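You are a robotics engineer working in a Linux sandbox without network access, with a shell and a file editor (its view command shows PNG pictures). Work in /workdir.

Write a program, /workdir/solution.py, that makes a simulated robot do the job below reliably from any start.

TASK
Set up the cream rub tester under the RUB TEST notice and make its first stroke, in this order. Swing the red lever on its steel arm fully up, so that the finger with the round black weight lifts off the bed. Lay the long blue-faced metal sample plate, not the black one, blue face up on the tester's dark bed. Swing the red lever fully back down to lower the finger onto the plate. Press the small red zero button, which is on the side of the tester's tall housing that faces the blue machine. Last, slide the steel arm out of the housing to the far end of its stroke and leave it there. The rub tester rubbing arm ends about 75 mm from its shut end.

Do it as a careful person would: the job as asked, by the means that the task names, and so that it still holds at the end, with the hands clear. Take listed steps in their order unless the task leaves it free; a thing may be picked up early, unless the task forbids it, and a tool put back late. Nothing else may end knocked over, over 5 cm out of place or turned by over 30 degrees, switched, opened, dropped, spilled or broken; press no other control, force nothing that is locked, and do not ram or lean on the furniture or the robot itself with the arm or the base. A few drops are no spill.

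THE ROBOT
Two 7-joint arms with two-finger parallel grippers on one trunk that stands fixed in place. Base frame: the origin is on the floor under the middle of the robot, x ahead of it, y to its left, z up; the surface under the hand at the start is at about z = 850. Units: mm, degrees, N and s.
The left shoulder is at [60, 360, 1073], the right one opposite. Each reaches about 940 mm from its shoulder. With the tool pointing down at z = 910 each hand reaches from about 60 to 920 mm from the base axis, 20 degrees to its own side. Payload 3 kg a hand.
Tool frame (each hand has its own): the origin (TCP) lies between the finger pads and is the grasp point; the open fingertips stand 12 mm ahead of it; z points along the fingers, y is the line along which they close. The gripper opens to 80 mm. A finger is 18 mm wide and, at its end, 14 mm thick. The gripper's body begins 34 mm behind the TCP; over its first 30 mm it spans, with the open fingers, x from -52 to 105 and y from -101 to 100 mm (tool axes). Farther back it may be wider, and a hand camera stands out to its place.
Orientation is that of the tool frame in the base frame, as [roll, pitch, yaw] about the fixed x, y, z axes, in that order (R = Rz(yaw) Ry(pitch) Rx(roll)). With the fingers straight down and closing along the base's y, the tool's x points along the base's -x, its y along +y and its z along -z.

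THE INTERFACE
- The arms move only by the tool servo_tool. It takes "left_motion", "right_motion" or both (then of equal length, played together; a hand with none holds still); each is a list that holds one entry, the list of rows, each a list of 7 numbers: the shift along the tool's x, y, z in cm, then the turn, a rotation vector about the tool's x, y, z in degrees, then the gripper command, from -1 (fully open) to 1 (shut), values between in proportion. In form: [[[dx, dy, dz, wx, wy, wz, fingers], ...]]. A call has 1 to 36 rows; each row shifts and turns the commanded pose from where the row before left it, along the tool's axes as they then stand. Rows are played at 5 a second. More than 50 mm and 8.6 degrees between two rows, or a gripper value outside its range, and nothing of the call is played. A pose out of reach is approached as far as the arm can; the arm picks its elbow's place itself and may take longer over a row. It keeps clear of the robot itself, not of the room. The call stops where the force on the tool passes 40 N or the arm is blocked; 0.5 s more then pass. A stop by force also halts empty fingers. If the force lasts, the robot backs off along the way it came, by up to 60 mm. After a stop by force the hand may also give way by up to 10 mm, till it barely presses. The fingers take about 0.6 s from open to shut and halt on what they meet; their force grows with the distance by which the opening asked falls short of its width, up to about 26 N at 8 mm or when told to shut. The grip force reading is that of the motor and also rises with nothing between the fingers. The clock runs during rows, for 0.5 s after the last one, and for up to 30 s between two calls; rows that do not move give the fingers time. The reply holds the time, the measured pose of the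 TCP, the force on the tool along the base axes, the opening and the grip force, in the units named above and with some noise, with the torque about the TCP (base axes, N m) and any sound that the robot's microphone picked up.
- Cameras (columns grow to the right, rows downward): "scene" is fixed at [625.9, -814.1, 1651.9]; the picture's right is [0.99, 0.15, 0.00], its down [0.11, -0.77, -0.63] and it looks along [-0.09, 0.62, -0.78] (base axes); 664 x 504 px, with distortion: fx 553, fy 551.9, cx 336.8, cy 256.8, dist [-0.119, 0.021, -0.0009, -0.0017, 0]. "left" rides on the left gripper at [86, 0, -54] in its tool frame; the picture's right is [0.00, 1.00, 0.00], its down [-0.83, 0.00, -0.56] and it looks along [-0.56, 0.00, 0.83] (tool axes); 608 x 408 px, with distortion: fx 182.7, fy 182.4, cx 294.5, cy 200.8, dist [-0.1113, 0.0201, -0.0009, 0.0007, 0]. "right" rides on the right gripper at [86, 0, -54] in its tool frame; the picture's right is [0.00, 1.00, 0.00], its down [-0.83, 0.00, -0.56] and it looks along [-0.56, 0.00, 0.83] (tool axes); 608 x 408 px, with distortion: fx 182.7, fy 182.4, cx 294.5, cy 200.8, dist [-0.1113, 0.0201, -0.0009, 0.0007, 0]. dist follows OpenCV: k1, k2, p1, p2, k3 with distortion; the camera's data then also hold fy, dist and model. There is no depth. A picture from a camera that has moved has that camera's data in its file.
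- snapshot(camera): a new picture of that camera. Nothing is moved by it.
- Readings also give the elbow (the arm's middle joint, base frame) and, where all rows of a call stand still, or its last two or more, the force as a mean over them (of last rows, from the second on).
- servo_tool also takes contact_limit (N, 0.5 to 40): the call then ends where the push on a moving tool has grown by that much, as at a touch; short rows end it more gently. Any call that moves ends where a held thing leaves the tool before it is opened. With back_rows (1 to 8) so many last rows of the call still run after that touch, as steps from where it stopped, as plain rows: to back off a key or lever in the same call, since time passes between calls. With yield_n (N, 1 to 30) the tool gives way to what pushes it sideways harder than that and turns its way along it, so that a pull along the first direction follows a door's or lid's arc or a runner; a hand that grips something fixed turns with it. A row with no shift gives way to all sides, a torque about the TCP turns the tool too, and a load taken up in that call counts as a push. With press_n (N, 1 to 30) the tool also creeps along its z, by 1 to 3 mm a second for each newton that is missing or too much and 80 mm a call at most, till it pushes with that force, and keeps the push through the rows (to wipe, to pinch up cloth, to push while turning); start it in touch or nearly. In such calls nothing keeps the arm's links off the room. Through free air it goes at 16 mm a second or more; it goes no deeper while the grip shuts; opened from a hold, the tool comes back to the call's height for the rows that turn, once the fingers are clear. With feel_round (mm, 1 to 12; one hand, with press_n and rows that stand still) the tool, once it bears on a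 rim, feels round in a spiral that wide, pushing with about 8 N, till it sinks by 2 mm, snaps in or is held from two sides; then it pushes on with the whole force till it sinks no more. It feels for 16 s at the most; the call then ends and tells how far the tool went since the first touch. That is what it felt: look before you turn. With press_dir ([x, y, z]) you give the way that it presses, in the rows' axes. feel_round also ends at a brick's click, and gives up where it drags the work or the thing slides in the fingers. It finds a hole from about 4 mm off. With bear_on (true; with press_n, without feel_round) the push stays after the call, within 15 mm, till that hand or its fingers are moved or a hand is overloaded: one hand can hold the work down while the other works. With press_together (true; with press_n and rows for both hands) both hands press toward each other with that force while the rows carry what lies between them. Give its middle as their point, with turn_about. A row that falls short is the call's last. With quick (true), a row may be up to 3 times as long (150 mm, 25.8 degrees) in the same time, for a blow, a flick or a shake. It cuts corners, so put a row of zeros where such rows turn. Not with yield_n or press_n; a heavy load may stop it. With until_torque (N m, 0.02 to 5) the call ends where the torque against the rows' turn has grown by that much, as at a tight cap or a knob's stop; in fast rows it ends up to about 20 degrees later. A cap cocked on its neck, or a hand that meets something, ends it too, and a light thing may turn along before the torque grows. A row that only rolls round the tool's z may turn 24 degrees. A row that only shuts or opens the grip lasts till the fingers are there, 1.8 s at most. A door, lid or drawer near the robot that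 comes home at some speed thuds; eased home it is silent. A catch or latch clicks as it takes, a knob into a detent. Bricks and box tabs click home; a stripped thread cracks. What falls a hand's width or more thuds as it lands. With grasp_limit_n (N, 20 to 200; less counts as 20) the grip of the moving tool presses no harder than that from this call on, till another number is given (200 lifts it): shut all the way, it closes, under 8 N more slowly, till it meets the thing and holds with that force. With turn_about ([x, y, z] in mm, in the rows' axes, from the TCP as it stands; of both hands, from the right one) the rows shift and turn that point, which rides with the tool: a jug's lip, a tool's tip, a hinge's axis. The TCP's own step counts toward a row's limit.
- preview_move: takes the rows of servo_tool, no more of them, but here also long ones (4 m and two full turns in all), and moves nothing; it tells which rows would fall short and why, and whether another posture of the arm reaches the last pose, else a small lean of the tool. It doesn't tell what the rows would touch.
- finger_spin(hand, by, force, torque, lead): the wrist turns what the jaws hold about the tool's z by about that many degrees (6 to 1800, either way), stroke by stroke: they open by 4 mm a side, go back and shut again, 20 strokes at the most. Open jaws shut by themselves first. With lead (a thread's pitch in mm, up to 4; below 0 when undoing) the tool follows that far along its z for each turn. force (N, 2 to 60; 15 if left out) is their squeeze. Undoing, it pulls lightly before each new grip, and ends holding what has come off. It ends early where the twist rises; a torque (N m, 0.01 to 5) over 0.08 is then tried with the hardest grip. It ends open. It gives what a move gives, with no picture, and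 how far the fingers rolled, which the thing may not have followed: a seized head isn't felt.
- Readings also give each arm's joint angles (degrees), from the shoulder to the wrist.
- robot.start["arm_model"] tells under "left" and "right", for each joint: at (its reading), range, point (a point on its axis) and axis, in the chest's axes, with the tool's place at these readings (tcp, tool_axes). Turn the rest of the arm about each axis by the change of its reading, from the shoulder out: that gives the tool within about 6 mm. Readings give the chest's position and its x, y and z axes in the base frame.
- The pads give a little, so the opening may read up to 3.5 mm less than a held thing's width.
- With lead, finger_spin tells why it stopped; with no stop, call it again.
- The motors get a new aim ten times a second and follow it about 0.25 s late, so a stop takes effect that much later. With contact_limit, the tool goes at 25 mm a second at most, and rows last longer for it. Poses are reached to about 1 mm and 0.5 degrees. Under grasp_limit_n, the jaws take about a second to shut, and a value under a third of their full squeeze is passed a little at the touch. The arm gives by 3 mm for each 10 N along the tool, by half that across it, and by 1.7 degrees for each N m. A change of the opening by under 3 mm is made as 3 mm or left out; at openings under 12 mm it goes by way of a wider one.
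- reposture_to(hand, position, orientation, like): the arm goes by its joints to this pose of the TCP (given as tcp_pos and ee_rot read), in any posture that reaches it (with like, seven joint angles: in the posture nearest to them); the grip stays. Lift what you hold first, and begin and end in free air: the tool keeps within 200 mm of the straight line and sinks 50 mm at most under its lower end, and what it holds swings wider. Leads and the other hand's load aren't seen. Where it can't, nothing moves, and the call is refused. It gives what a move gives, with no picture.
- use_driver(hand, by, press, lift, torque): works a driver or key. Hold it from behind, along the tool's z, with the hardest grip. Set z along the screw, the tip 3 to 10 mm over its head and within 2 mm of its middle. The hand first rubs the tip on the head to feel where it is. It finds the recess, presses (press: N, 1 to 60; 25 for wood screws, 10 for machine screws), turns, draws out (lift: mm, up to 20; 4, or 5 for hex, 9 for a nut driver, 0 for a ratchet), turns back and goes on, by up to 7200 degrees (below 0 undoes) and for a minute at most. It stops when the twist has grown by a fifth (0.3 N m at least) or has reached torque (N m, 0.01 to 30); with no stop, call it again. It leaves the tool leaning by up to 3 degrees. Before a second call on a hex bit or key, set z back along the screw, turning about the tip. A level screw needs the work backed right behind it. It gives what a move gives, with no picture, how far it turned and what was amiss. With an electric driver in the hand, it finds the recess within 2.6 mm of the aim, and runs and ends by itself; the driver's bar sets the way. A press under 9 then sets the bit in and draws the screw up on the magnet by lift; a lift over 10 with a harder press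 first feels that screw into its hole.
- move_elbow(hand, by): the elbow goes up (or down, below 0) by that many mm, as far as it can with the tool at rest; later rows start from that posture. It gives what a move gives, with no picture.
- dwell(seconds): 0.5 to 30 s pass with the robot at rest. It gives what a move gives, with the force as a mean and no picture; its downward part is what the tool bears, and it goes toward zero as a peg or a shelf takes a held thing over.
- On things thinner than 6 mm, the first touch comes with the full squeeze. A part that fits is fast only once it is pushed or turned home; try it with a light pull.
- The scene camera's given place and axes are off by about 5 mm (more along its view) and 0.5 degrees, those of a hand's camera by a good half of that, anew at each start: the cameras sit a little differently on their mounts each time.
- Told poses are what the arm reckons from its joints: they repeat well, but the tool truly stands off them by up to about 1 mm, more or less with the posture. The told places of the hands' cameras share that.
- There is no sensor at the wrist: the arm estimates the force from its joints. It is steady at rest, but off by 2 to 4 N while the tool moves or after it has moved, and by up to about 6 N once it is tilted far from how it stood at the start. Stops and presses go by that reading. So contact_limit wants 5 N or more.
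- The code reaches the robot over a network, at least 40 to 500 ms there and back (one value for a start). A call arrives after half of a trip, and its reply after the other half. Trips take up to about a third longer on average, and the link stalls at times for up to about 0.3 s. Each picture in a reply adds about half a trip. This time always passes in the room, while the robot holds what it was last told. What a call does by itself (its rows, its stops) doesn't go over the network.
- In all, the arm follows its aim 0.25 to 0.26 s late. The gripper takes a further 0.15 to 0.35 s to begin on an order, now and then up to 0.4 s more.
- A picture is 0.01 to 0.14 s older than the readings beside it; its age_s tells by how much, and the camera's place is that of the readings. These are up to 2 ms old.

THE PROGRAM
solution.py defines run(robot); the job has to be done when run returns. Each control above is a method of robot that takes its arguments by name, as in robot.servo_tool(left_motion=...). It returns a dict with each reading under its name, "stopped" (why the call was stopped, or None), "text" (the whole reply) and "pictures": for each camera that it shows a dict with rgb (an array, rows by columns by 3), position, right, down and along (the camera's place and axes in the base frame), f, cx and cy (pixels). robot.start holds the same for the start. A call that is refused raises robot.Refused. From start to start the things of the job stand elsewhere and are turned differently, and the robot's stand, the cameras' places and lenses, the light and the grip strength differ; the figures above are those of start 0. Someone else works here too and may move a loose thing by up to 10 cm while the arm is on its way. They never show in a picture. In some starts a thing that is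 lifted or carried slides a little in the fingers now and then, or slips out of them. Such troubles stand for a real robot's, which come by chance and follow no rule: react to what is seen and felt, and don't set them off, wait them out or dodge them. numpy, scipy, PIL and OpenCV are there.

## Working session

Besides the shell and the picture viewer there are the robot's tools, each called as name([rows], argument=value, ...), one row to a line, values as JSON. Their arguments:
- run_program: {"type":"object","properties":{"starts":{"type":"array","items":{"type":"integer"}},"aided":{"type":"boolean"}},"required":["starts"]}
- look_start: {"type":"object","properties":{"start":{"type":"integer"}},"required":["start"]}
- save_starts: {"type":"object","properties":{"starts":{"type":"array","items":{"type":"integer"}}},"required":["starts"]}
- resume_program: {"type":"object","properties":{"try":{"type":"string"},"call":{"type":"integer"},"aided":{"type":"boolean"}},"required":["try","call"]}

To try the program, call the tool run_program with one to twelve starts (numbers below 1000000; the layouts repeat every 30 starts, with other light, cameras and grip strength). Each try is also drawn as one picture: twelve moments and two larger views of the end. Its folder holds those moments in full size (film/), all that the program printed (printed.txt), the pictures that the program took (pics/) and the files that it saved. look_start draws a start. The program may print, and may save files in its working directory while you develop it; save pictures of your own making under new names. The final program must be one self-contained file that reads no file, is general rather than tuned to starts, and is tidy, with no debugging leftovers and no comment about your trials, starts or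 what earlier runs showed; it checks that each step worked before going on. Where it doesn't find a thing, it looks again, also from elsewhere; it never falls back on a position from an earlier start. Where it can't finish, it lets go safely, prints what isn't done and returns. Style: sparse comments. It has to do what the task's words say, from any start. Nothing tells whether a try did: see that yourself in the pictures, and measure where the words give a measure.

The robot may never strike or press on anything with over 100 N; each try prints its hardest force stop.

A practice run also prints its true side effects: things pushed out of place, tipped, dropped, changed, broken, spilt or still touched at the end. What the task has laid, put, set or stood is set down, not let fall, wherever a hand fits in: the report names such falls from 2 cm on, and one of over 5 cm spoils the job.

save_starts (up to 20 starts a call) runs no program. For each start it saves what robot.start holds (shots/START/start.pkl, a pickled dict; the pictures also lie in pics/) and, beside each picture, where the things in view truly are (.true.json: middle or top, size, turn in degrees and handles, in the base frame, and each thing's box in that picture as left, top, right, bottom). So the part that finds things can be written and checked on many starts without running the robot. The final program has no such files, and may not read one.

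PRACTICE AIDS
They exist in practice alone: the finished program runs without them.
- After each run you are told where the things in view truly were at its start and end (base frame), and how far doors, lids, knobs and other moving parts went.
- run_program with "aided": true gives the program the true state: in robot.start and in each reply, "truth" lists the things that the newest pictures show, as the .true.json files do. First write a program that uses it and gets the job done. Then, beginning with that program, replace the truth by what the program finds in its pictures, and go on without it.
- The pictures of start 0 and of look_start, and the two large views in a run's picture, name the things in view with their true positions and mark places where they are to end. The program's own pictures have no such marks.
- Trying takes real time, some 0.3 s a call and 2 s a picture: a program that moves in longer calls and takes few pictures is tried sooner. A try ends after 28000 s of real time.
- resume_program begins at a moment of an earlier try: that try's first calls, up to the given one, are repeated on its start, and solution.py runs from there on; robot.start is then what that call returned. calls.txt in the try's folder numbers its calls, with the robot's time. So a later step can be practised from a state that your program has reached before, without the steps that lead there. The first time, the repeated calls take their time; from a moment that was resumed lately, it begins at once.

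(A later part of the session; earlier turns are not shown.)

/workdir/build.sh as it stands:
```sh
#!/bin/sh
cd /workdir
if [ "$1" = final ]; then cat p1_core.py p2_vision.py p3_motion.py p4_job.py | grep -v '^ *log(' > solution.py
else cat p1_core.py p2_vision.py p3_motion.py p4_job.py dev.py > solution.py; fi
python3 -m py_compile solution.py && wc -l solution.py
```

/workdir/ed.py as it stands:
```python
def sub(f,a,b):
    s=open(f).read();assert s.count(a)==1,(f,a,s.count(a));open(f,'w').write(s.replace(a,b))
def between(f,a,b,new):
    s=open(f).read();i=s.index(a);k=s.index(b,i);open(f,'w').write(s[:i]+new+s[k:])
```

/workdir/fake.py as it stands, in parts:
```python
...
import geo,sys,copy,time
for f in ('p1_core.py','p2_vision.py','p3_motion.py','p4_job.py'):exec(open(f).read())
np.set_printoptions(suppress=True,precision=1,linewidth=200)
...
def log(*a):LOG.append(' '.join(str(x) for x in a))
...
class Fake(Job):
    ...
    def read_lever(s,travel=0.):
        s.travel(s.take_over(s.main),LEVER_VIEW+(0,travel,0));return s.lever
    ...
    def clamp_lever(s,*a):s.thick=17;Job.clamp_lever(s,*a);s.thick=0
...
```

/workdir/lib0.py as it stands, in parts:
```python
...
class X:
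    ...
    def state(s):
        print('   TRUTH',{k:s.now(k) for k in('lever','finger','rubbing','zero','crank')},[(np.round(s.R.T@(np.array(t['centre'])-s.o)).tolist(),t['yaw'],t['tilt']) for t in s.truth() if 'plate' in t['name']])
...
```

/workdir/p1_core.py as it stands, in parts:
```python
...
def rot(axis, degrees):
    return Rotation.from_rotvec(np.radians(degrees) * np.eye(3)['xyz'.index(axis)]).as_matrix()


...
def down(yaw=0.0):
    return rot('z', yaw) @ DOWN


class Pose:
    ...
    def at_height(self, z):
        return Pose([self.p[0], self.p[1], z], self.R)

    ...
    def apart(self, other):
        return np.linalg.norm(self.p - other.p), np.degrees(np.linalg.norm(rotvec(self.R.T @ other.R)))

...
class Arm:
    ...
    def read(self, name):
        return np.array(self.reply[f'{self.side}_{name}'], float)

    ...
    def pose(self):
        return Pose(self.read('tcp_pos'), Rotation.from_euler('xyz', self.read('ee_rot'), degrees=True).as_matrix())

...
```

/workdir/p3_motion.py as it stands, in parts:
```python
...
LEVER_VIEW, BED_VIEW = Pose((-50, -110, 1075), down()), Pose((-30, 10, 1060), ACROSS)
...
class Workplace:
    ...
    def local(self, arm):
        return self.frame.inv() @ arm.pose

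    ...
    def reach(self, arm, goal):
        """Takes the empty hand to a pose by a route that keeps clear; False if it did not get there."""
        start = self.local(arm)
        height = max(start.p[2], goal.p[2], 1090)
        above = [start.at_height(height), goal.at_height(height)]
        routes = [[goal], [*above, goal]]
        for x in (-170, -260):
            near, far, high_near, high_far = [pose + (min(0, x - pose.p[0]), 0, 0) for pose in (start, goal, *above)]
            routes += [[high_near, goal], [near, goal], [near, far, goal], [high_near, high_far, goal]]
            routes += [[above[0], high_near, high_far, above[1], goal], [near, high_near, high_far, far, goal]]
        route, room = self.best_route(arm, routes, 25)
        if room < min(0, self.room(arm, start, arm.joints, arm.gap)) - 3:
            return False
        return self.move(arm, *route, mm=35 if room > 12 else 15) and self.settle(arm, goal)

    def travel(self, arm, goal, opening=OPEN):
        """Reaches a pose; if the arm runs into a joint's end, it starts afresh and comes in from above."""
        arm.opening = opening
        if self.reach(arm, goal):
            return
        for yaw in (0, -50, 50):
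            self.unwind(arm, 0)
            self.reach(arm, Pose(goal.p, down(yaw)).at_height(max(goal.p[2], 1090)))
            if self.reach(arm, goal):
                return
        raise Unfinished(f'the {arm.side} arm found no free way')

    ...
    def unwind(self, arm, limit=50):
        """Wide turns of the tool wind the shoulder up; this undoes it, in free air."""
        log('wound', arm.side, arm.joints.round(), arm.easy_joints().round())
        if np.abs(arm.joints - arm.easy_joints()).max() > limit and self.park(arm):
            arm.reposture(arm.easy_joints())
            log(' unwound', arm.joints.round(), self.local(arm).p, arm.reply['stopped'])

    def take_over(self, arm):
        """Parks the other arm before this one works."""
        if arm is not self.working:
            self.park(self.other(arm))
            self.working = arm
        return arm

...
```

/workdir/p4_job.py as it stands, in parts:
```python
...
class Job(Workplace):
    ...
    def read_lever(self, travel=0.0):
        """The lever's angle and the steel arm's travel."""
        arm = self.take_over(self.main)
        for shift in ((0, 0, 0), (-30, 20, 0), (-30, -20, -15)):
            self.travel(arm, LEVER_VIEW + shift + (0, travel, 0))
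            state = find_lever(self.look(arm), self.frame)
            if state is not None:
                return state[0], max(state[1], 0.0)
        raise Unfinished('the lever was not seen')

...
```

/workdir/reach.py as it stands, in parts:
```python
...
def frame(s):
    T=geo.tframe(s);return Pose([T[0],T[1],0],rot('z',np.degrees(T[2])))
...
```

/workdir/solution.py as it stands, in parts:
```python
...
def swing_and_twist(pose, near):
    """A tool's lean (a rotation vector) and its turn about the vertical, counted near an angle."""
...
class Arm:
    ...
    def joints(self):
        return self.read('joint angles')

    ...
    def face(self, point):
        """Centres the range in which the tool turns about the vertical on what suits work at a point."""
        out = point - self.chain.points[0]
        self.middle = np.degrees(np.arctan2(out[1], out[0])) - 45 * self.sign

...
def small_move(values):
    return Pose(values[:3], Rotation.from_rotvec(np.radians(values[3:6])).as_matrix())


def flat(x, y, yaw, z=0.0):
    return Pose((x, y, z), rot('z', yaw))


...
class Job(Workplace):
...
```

```bash
cd /workdir && python3 - <<'E'
from ed import sub, between
sub('p3_motion.py', """        \"\"\"Reaches a pose; if the arm runs into a joint's end, it starts afresh and comes in from above.\"\"\"
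        arm.opening = opening
        if self.reach(arm, goal):
            return
        for yaw in (0, -50, 50):
            self.unwind(arm, 0)
            self.reach(arm, Pose(goal.p, down(yaw)).at_height(max(goal.p[2], 1090)))
            if self.reach(arm, goal):
                return
""", """        \"\"\"Reaches a pose; an arm that falls short unwinds and comes in from above, then from the side.\"\"\"
        arm.opening = opening
        if self.reach(arm, goal):
            return
        above = goal.at_height(max(goal.p[2], 1090)).p
        for detour in ([down()], [down(), rot('z', 25) @ goal.R]):
            self.unwind(arm, 0)
            for R in detour:
                self.reach(arm, Pose(above, R))
            if self.reach(arm, goal):
                return
""")
sub('p4_job.py', """        arm = self.take_over(self.main)
        for shift in ((0, 0, 0), (-30, 20, 0), (-30, -20, -15)):
""", """        arm = self.take_over(self.main)
        self.travel(arm, LEVER_VIEW + (0, travel, 0))
        self.unwind(arm)
        for shift in ((0, 0, 0), (-30, 20, 0), (-30, -20, -15)):
""")
E
./build.sh; sed -n 12,115p fake.py
```

```text
1161 solution.py
class Robot:
    class Refused(Exception):pass
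    def __init__(s,layout,rng):
        s.start={k:v for k,v in geo.load(layout).items() if k!='pictures'};s.state=dict(s.start);s.state['stopped']=None
        s.ch={k:Chain(s.start,k) for k in('left','right')};s.q={k:s.ch[k].zero.copy() for k in s.ch};s.cmd={k:s.ch[k].tool for k in s.ch}
        s.worst=s.links=(99,'');s.job=None;s.rng=rng;s.calls=0;s.rows=0;s.repost=0
        for k in s.ch:s.set(k,80)
        s.start=dict(s.state)
    def set(s,k,gap):
        t=s.ch[k].forward(s.q[k])[0]
        s.state.update({k+'_tcp_pos':t.p,k+'_ee_rot':Rotation.from_matrix(t.R).as_euler('xyz',degrees=True),k+'_joint angles':s.q[k].copy(),k+'_finger_gap':gap,k+'_force':np.zeros(3)})
        return t
    def servo_tool(s,left_motion=None,right_motion=None,**o):
        k,rows=('left',left_motion[0]) if left_motion else ('right',right_motion[0]);s.calls+=1;s.rows+=len(rows)
        j=s.job;arm=j.arms[k=='left'];s.state['stopped']=None
        for r in rows:
            assert np.linalg.norm(r[:3])<=5 and np.linalg.norm(r[3:6])<=8.6,r
            s.cmd[k]=s.cmd[k]@Pose(np.array(r[:3])*10,Rotation.from_rotvec(np.radians(r[3:6])).as_matrix())
            s.q[k],miss=real_ik(s.ch[k],s.cmd[k],s.q[k],s.rng)
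            gap=max((1-r[6])*40,j.thick if k==j.working.side else 0) if j.working else 80
            t=s.set(k,gap)
            c,rad=s.ch[k].spheres(s.q[k]);lk=(distance(j.frame.inv()(c),FIXED)-rad).min()
            if j.stage and lk<s.links[0]:s.links=(round(lk),k,(j.frame.inv()@t).p.round(),j.stage)
            if j.watch:
                room=j.room(arm,j.frame.inv()@t,s.q[k],gap)
                if room<s.worst[0]:s.worst=(round(room),k,(j.frame.inv()@t).p.round(),j.stage)
        if miss>3:s.cmd[k]=t;s.state['stopped']='short';log('SHORT',miss)
        s.state['heard']='click'
        return dict(s.state)
    def reposture_to(s,hand,position,orientation,like):
        s.q[hand]=s.ch[hand].inverse(s.cmd[hand],like)[0];s.set(hand,80);s.repost+=1;return dict(s.state)
def real_ik(ch,goal,q,rng):
    q=np.clip(q+rng.normal(0,0.7,7),ch.low,ch.high)
    return ch.inverse(goal,q)
class Fake(Job):
    watch=False;thick=0;stage='';held=False;slips=0
    def look(s,arm):return 'close'
    def picture(s,c):return None
    def seek_plate(s):return s.plate+(*s.robot.rng.normal(0,6,2),0)
    def sight_plate(s,*a):
        if s.moved is not None:s.plate,s.moved=s.moved,None
        return s.plate
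    def read_lever(s,travel=0.):
        s.travel(s.take_over(s.main),LEVER_VIEW+(0,travel,0));return s.lever
    def quiet(s,f,*a):
        s.watch=False;r=f(*a);s.watch=True;return r
    def swing(s,arm,pose_at,angle,end,beyond,step):
        s.move(arm,*[pose_at(a) for a in np.linspace(angle,end,6)]);s.lever=(end,0)
    def move(s,arm,*g,**o):
        w=s.watch
        if sys._getframe(1).f_code.co_name=='reach':s.watch=True
        if s.held and s.slips and s.robot.rng.random()<.25:
            p=s.local(arm)@arm.load
            if distance(p.at_height(857)(PLATE_POINTS),FIXED).min()>0:s.plate=flat(*p.p[:2],p.yaw,857);s.held=False;s.thick=0;s.slips-=1;log('SLIP');return False
        r=Job.move(s,arm,*g,**o);s.watch=w
        if arm.load and (s.held or 'press_n' in o):
            p=s.local(arm)@arm.load;s.plate=flat(*p.p[:2],p.yaw,887 if over_bed(p) else 857)
        return r
    def touch_down(s,arm,pose,margin):
        s.move(arm,pose+margin*UP,mm=15);s.move(arm,pose,mm=5);return 0
    def pick_plate(s,arm,plate,grasp):
        s.touch_down(arm,grasp,11);s.thick=55;arm.grip(0);s.held=True
        arm.load=s.local(arm).inv()@Pose(plate.p,grasp.R@down(180))
        s.move(arm,s.aim(arm)+((HIGH if over_bed(plate) else LOW)-plate.p[2])*UP,mm=6);return s.held
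    def put_plate(s,arm):
        Job.put_plate(s,arm)
    def holds_plate(s,arm):return s.held
    def check_load(s,arm):
        if s.held and over_bed(s.plate):s.watch=False
        return s.held
    def let_go(s,arm):
        s.held=False;s.thick=0;Job.let_go(s,arm);s.watch=True
    def clamp_lever(s,*a):s.thick=17;Job.clamp_lever(s,*a);s.thick=0
    def make_stroke(s):
        s.thick=34;s.lever=(0,0);r=s.read_lever
        def rl(t=0.):
            x=r(t);s.lever=(0,78);return x
        s.read_lever=rl;Job.make_stroke(s)
def plates(layout):
    T=geo.tframe(layout);P={tuple(geo.toT(T,t['centre'])[:2].round()):t['yaw']-np.degrees(T[2]) for t in geo.things(layout) if t['name']=='rub sample plate'}
    k=max(P,key=lambda k:k[1]);return flat(*k,P[k],857)
def trial(arg):
    layout,seed=arg;LOG.clear()
    rng=np.random.default_rng(seed*30+layout);r=Robot(layout,rng);j=r.job=Fake(r);j.frame=truef(layout);j.lever=(0,0)
    for a in j.arms:a.face(j.frame.p)
    j.plate=plates(layout);j.moved=None;j.slips=seed%3==2
    while seed and j.moved is None:
        d=rot('z',rng.uniform(0,360))@(rng.uniform(40,100),0,0);p=flat(*(j.plate.p+d)[:2],j.plate.yaw+rng.uniform(-20,20),857);pts=p(PLATE_POINTS)
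        if distance(pts,FIXED).min()>10 and pts[:,0].min()>-265:j.moved=p
    where=j.moved or j.plate;res='ok'
    try:
        arm=j.main=j.arm_for(grasp_pose(LAID,38),hook_pose(0),SLIDE)
        if arm is None:raise Unfinished('NO ARM')
        for p in SURVEY:j.travel(arm,p)
        for j.stage,f in(('up',j.raise_lever),('plate',j.lay_plate),('down',j.lower_lever),('button',j.press_button),('stroke',j.make_stroke)):log('==',j.stage);j.watch=j.stage=='plate';f()
        j.park(j.working)
    except Unfinished as e:res=f'FAIL {j.stage}: {e}'
    n=lambda k:sum(l.startswith(k) for l in LOG)
    return dict(layout=layout,seed=seed,res=res,at=(*where.p[:2].round().astype(int).tolist(),round(where.yaw%180)),worst=r.worst,links=r.links,grasp=n('grasp'),drag=n('drag '),short=n('SHORT'),repost=r.repost,rows=r.rows,slip=n('SLIP')),list(LOG)
if __name__=='__main__':
    if sys.argv[1]=='one':
        o,L=trial((int(sys.argv[2]),int(sys.argv[3])));print('\n'.join(L));print(o)
    else:
        from multiprocessing import Pool
```

```bash
cd /workdir && sed -i 's/        s.travel(s.take_over(s.main),LEVER_VIEW+(0,travel,0));return s.lever/        s.travel(s.take_over(s.main),LEVER_VIEW+(0,travel,0));s.unwind(s.main);s.travel(s.main,LEVER_VIEW+(0,travel,0));return s.lever/' fake.py && cat > x6.py <<'E'

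def run(robot):
    job = Job(robot)
    job.frame = flat(590.9, -746.6, -45.24)
    arm = job.main = job.working = job.arms[0]
    for a in job.arms:
        a.face(job.frame.p)
    arm.twist = swing_and_twist(arm.pose, arm.middle)[1]
    arm.mount = small_move(np.array([2.2, 0.9, 5.9, -0.2, 0, -0.1]))
    job.clamp_lever(arm, 26.5, 1.5)
    log('RES', job.read_lever(), arm.joints.round())
E
./build.sh; cat x6.py >> solution.py
```

```text
1161 solution.py
```

resume_program(try="025_start1022", call=22)

```text
start 1022: the program ran to its end; ended at 120 s after 35 calls; force stops 0; side effects: none; picture: runs/030_start1022/film.png
truly, at the start (base frame, mm): rub tester lift lever middle [487.0, -824.0, 936.0], turned to -0.0 degrees (shut 0.0, open 50.0); rub sample plate middle [708.0, -407.0, 853.0], turned 23.0 degrees; rub tester bed top [590.0, -746.0, 880.0], turned -135.0 degrees; rub tester zero button middle [366.0, -971.0, 970.0], slid to -0.0 (shut 0.0, open 4.0); rub tester rubbing arm middle [467.0, -870.0, 935.0], slid to 0.0 (shut 0.0, open 85.0); shade booth read button middle [882.0, -302.0, 1335.0], slid to -0.0 (shut 0.0, open 4.0)
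truly, at the end (base frame, mm): rub tester lift lever middle [495.0, -817.0, 959.0], turned to 49.9 degrees (shut 0.0, open 50.0); rub sample plate middle [708.0, -407.0, 853.0], turned 23.0 degrees; rub tester bed top [590.0, -746.0, 880.0], turned -135.0 degrees; rub tester zero button middle [366.0, -971.0, 970.0], slid to -0.0 (shut 0.0, open 4.0); rub tester rubbing arm middle [467.0, -870.0, 935.0], slid to 0.0 (shut 0.0, open 85.0); rub tester weighted finger middle [548.0, -788.0, 986.0], slid to 20.0 (shut 0.0, open 20.0); rub tester crank middle [357.0, -873.0, 923.0], turned to 0.0 degrees (shut 0.0, open 360.0); rub sample plate middle [224.0, -801.0, 853.0], turned -135.0 degrees
truly, parts that move: rub tester lift lever turns from 0 (shut) to 50 (open) degrees: -0 at the start, -0 to 50 on the way, 49.9 at the end; rub tester zero button slides from 0 (shut) to 4 (open) mm: -0 at the start, -0 to -0 on the way, -0 at the end; rub tester rubbing arm slides from 0 (shut) to 85 (open) mm: 0 at the start, 0 to 1.9 on the way, 0 at the end; shade booth read button slides from 0 (shut) to 4 (open) mm: -0 at the start, -0 to -0 on the way, -0 at the end; rub tester weighted finger slides from 0 (shut) to 20 (open) mm: 10.5 at the start, 10.3 to 20 on the way, 20 at the end; rub tester crank turns from 0 (shut) to 360 (open) degrees: 0 at the start, 0 to 0 on the way, 0 at the end; hinge cycler power switch turns from 0 (shut) to 90 (open) degrees: 0 at the start, 0 to 0 on the way, 0 at the end
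```

```bash
cd /workdir && grep -v "^ *swing\|text" $(ls -d runs/*start1022 | tail -1)/log.txt | cut -c1-160; ./build.sh; python3 fake.py 0 2 2>&1 | tail -5
```

```text
route right [ -70. -137. 1008.] 1 room 30
  play r 18 52 off [4.5 5.1] q [  46.  -99.  -81.  139. -127.   78.  118.] 
settle 4.5 5.1 [  46.  -99.  -81.  139. -127.   78.  118.] None
  play r 2 54 off [5.  4.8] q [  45.  -99.  -81.  139. -127.   77.  118.] 
settle 5.0 4.8 [  45.  -99.  -81.  139. -127.   77.  118.] None
  play r 1 55 off [5.9 4.8] q [  45.  -99.  -81.  139. -127.   77.  118.] 
settle 5.9 4.8 [  45.  -99.  -81.  139. -127.   77.  118.] None
  play r 1 56 off [5.5 4.4] q [  45.  -99.  -81.  140. -127.   77.  118.] 
wound right [  45.  -99.  -81.  140. -127.   77.  118.] [-50.   5.  10. 143.  36. -16.  35.]
route right [-412.   95. 1203.] 1 room 44
  play r 24 61 off [19.   4.3] q [ 72. -74. -38. 132. -37. 113.  40.] 
route right [-506.  204. 1203.] 1 room 275
  play r 5 63 off [24.9  4.2] q [ 82. -60. -37. 132. -29. 101.  53.] 
route right [-650.  315. 1203.] 1 room 338
  play r 6 65 off [34.4  4.3] q [ 96. -39. -37. 125. -19.  89.  64.] 
route right [ -70. -137. 1090.] 1 room 74
  play r 22 71 off [7.2 4.5] q [ 66. -69. -75. 101. -67. 103.  34.] 
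settle 7.2 4.5 [ 66. -69. -75. 101. -67. 103.  34.] None
route right [ -70. -137. 1008.] 1 room -18
wound right [ 63. -71. -74. 104. -67. 100.  37.] [-23.   5. -26. 110.   3.  66.  -5.]
route right [-412.   95. 1203.] 1 room 90
  play r 13 77 off [0.7 0.5] q [ 68. -70. -38. 136. -38. 106.  41.] 
 unwound [ -7. -46.   1. 140.   1.  86.  -6.] [-412.2   95.2 1203.1] None
route right [ -70. -137. 1090.] 1 room 74
  play r 13 84 off [2.2 0.2] q [-26.   5. -24. 110.   2.  66.  -5.] 
settle 2.2 0.2 [-26.   5. -24. 110.   2.  66.  -5.] None
route right [ -70. -137. 1090.] 1 room 71
  play r 14 88 off [1.  0.2] q [-11.  -8. -32. 136.  64.   8. -12.] 
route right [ -70. -137. 1008.] 1 room 33
  play r 7 92 off [0.7 0.2] q [  9.  14. -52. 122. 146.  -4. -65.] 
clamp 16.5 [1.3 1.2 4. ] 41.4 [ -5.4  25.4 -38.2 113.8 138.5   1.  -53.8]
  play r 2 100 off [1.4 2.3] q [ -3.  26. -40. 114. 136.   1. -57.] 
  play r 2 101 off [1.4 2. ] q [ -3.  24. -40. 116. 131.   3. -62.] 
  play r 3 102 off [1.9 2.1] q [ -2.  23. -41. 117. 129.   4. -65.] 
  play r 1 106 off [4.  1.2] q [ -2.  22. -41. 118. 123.   7. -71.] 
  play r 1 107 off [6.1 1. ] q [ -2.  22. -41. 118. 123.   7. -71.] 
  play r 1 108 off [8.5 1. ] q [ -2.  21. -41. 118. 122.   7. -71.] 
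  play r 1 109 off [10.9  1. ] q [ -2.  21. -41. 118. 122.   7. -71.] 
route right [ -50. -110. 1075.] 1 room 25
  play r 13 118 off [1.  0.2] q [  3.  14. -52. 107.  12.  66.  -9.] 
wound right [  3.  14. -52. 107.  12.  66.  -9.] [-23.   9. -24. 107.   4.  65.  -4.]
route right [ -50. -110. 1075.] 1 room 59
settle 1.7 0.1 [  3.  14. -52. 107.  12.  66.  -9.] None
look 1 120 [ -49.9 -110.5 1075.2] []
lever 0.91 [51.5  0.5  0. ]
RES (np.float64(51.5), np.float64(0.5)) [  3.  14. -52. 107.  12.  66.  -8.]
1161 solution.py
3 0 ok (-144, 78, 5) (4, 'left', array([-182.,   75.,  877.]), 'plate') (31, 'left', array([ -0.,  38., 888.]), 'plate') 2 0 1 1 525 0
18 0 ok (-210, 4, 137) (-1, 'left', array([ -42.,  152., 1170.]), '') (31, 'right', array([ -0.,  38., 889.]), 'plate') 2 0 0 0 495 0
18 1 ok (-199, 49, 120) (-1, 'left', array([ -42.,  152., 1170.]), '') (31, 'right', array([ -0.,  38., 888.]), 'plate') 2 0 0 0 496 0
60 trials; fail 0 drag 0.13333333333333333 repost 1.0666666666666667 rows 522.9166666666666
```

```bash
cd /workdir && grep -h "text" runs/026*/log.txt runs/029*/log.txt | grep -v "text right joints allow" | cut -c1-200 | head; grep -n "def play" -A20 p1_core.py; grep -n "def settle" -A13 p3_motion.py
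```

```text
250:    def play(self, poses, **options):
251-        """Runs through the poses, one a row; False if the robot stopped on the way."""
252-        for first in range(0, len(poses), 24):
253-            rows = []
254-            for pose in poses[first:first + 24]:
255-                step = self.aim.inv() @ pose
256-                shift, turn = step.p / 10, np.degrees(rotvec(step.R))
257-                rows.append([*shift.tolist(), *turn.tolist(), 1 - 2 * self.opening / OPEN])
258-                self.aim = pose
259-            self.reply = self.robot.servo_tool(**{self.side + '_motion': [rows]}, **options)
260-            self.twist = swing_and_twist(self.pose, self.twist)[1]
261-            if self.reply['stopped']:
262-                log('  stop', self.side, self.reply['stopped'][:90], self.pose.p - pose.p, self.read('force'))
263-                self.aim = self.pose
264-                return False
265-        return True
266-
267-    def move(self, *goals, mm=30.0, degrees=7.0, **options):
268-        return self.play(self.path(self.aim, self.twist, goals, mm, degrees), **options)
269-
270-    def grip(self, opening):
167:    def settle(self, arm, goal):
168-        """Corrects what a free move left over."""
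169-        for _ in range(3):
170-            shift, turn = self.local(arm).apart(goal)
171-            if (shift < 1.5 and turn < 1) or shift > 15:
172-                break
173-            log('settle', round(shift, 1), round(turn, 1), arm.joints.round(), arm.reply['stopped'])
174-            arm.aim = arm.pose
175-            self.move(arm, goal, mm=20)
176-        shift, turn = self.local(arm).apart(goal)
177-        return shift < 4 and turn < 3
178-
179-    def park(self, arm):
180-        shoulder = arm.chain.points[0]
```

```bash
cd /workdir && python3 - <<'E'
from ed import sub, between
sub('p1_core.py', """            if self.reply['stopped']:
                log('  stop', self.side, self.reply['stopped'][:90], self.pose.p - pose.p, self.read('force'))
                self.aim = self.pose
                return False
        return True
""", """            if self.reply['stopped'] or 'out of reach' in self.reply['text']:
                log('  stop', self.side, (self.reply['stopped'] or 'SHORT')[:90], self.pose.p - pose.p, self.read('force'))
                lags, self.aim = self.off_aim(), self.pose
                if lags or self.reply['stopped']:
                    return False
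        return True

    def off_aim(self):
        shift, turn = self.pose.apart(self.aim)
        return shift > 3 or turn > 1.5
""")
sub('p1_core.py', "False if the robot stopped on the way.", "False if the robot stopped or fell short on the way.")
sub('p3_motion.py', """        start = self.local(arm)
        height = max(start.p[2], goal.p[2], 1090)
""", """        if arm.off_aim():
            arm.aim = arm.pose
        start = self.local(arm)
        height = max(start.p[2], goal.p[2], 1090)
""")
sub('fake.py', "s.state['heard']='click'", "s.state['heard']='click';s.state['text']=''")
E
./build.sh; cat x6.py >> solution.py
```

```text
1168 solution.py
```

resume_program(try="025_start1022", call=22)

```text
start 1022: the program ran to its end; ended at 115 s after 31 calls; force stops 0; side effects: none; picture: runs/031_start1022/film.png
truly, at the start (base frame, mm): rub tester lift lever middle [487.0, -824.0, 936.0], turned to -0.0 degrees (shut 0.0, open 50.0); rub sample plate middle [708.0, -407.0, 853.0], turned 23.0 degrees; rub tester bed top [590.0, -746.0, 880.0], turned -135.0 degrees; rub tester zero button middle [366.0, -971.0, 970.0], slid to -0.0 (shut 0.0, open 4.0); rub tester rubbing arm middle [467.0, -870.0, 935.0], slid to 0.0 (shut 0.0, open 85.0); shade booth read button middle [882.0, -302.0, 1335.0], slid to -0.0 (shut 0.0, open 4.0)
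truly, at the end (base frame, mm): rub tester lift lever middle [496.0, -815.0, 959.0], turned to 49.8 degrees (shut 0.0, open 50.0); rub sample plate middle [708.0, -407.0, 853.0], turned 23.0 degrees; rub tester bed top [590.0, -746.0, 880.0], turned -135.0 degrees; rub tester zero button middle [366.0, -971.0, 970.0], slid to -0.0 (shut 0.0, open 4.0); rub tester rubbing arm middle [468.0, -868.0, 935.0], slid to 1.8 (shut 0.0, open 85.0); rub tester weighted finger middle [549.0, -787.0, 986.0], slid to 19.9 (shut 0.0, open 20.0); rub tester crank middle [357.0, -873.0, 923.0], turned to 0.0 degrees (shut 0.0, open 360.0); rub sample plate middle [224.0, -801.0, 853.0], turned -135.0 degrees
truly, parts that move: rub tester lift lever turns from 0 (shut) to 50 (open) degrees: -0 at the start, -0 to 50 on the way, 49.8 at the end; rub tester zero button slides from 0 (shut) to 4 (open) mm: -0 at the start, -0 to -0 on the way, -0 at the end; rub tester rubbing arm slides from 0 (shut) to 85 (open) mm: 0 at the start, 0 to 1.9 on the way, 1.8 at the end; shade booth read button slides from 0 (shut) to 4 (open) mm: -0 at the start, -0 to -0 on the way, -0 at the end; rub tester weighted finger slides from 0 (shut) to 20 (open) mm: 10.5 at the start, 10.4 to 20 on the way, 19.9 at the end; rub tester crank turns from 0 (shut) to 360 (open) degrees: 0 at the start, 0 to 0 on the way, 0 at the end; hinge cycler power switch turns from 0 (shut) to 90 (open) degrees: 0 at the start, 0 to 0 on the way, 0 at the end
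```

```bash
cd /workdir && grep -v "^ *swing\|text" $(ls -d runs/*start1022 | tail -1)/log.txt | cut -c1-160
```

```text
route right [ -70. -137. 1008.] 1 room 30
  stop right SHORT [ 1.3 -1.4  4. ] [-0.5  1.6  3.7]
  play r 18 52 off [4.4 5.3] q [  46.  -99.  -81.  139. -127.   78.  118.] 
wound right [  46.  -99.  -81.  139. -127.   78.  118.] [-45.   6.   8. 140.  52. -16.  20.]
route right [-412.   95. 1203.] 1 room 43
  play r 23 58 off [0.8 0.2] q [ 71. -73. -39. 135. -39. 108.  43.] 
 unwound [ -7. -45.   2. 139.   1.  86.  -6.] [-411.5   95.9 1203.9] None
route right [ -70. -137. 1090.] 1 room 74
  play r 13 65 off [1.7 0.2] q [-26.   5. -23. 110.   2.  65.  -5.] 
settle 1.7 0.2 [-26.   5. -23. 110.   2.  65.  -5.] None
route right [ -70. -137. 1008.] 1 room 33
  play r 18 71 off [1.6 0.3] q [ 20.  18. -78. 142. -42. -22. 116.] 
settle 1.6 0.3 [ 20.  18. -78. 142. -42. -22. 116.] None
settle 1.7 0.3 [  1.  23. -58. 137. -36. -24. 112.] None
clamp 16.7 [ 2.  -0.3  4.4] 41.6 [ -9.7  25.2 -46.1 133.8 -28.2 -23.8 105.1]
  play r 2 81 off [0.9 2. ] q [-11.  24. -44. 134. -25. -23.  94.] 
  play r 2 82 off [1.3 2.1] q [-13.  23. -43. 134. -30. -24.  91.] 
  play r 2 83 off [2.2 2.1] q [-15.  23. -42. 133. -34. -24.  88.] 
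  play r 1 86 off [4.6 1.4] q [-20.  22. -39. 131. -45. -26.  84.] 
  play r 1 87 off [6.7 1.4] q [-20.  22. -39. 131. -45. -25.  84.] 
  play r 1 88 off [9.1 1.3] q [-20.  22. -38. 131. -45. -25.  84.] 
  play r 1 89 off [11.5  1.1] q [-21.  21. -38. 131. -46. -25.  84.] 
  play r 1 90 off [14.  1.] q [-21.  21. -38. 131. -46. -24.  84.] 
route right [ -50. -110. 1075.] 3 room 34
  play r 17 100 off [0.8 0.1] q [-115.   37.   84.  105.  -38.   75.   25.] 
wound right [-115.   37.   84.  105.  -38.   75.   25.] [-23.   9. -24. 107.   4.  65.  -3.]
route right [-412.   95. 1203.] 1 room 74
  play r 13 104 off [0.5 0.2] q [-133.   57.  148.  138.  -26.   95.   26.] 
 unwound [ -6. -45.   1. 139.   1.  86.  -6.] [-412.1   95.9 1202.6] None
route right [ -50. -110. 1075.] 1 room 59
  play r 13 114 off [1.6 0.4] q [-25.   9. -22. 107.   4.  65.  -4.] 
settle 1.6 0.4 [-25.   9. -22. 107.   4.  65.  -4.] None
look 1 114 [ -49.5 -109.5 1073.8] []
lever 0.91 [51.   0.5  1.8]
RES (np.float64(51.0), np.float64(0.5)) [-25.   9. -22. 107.   3.  64.  -3.]
```

```bash
cd /workdir && ./build.sh final && cp solution.py final_v2.py
```

```text
1108 solution.py
```

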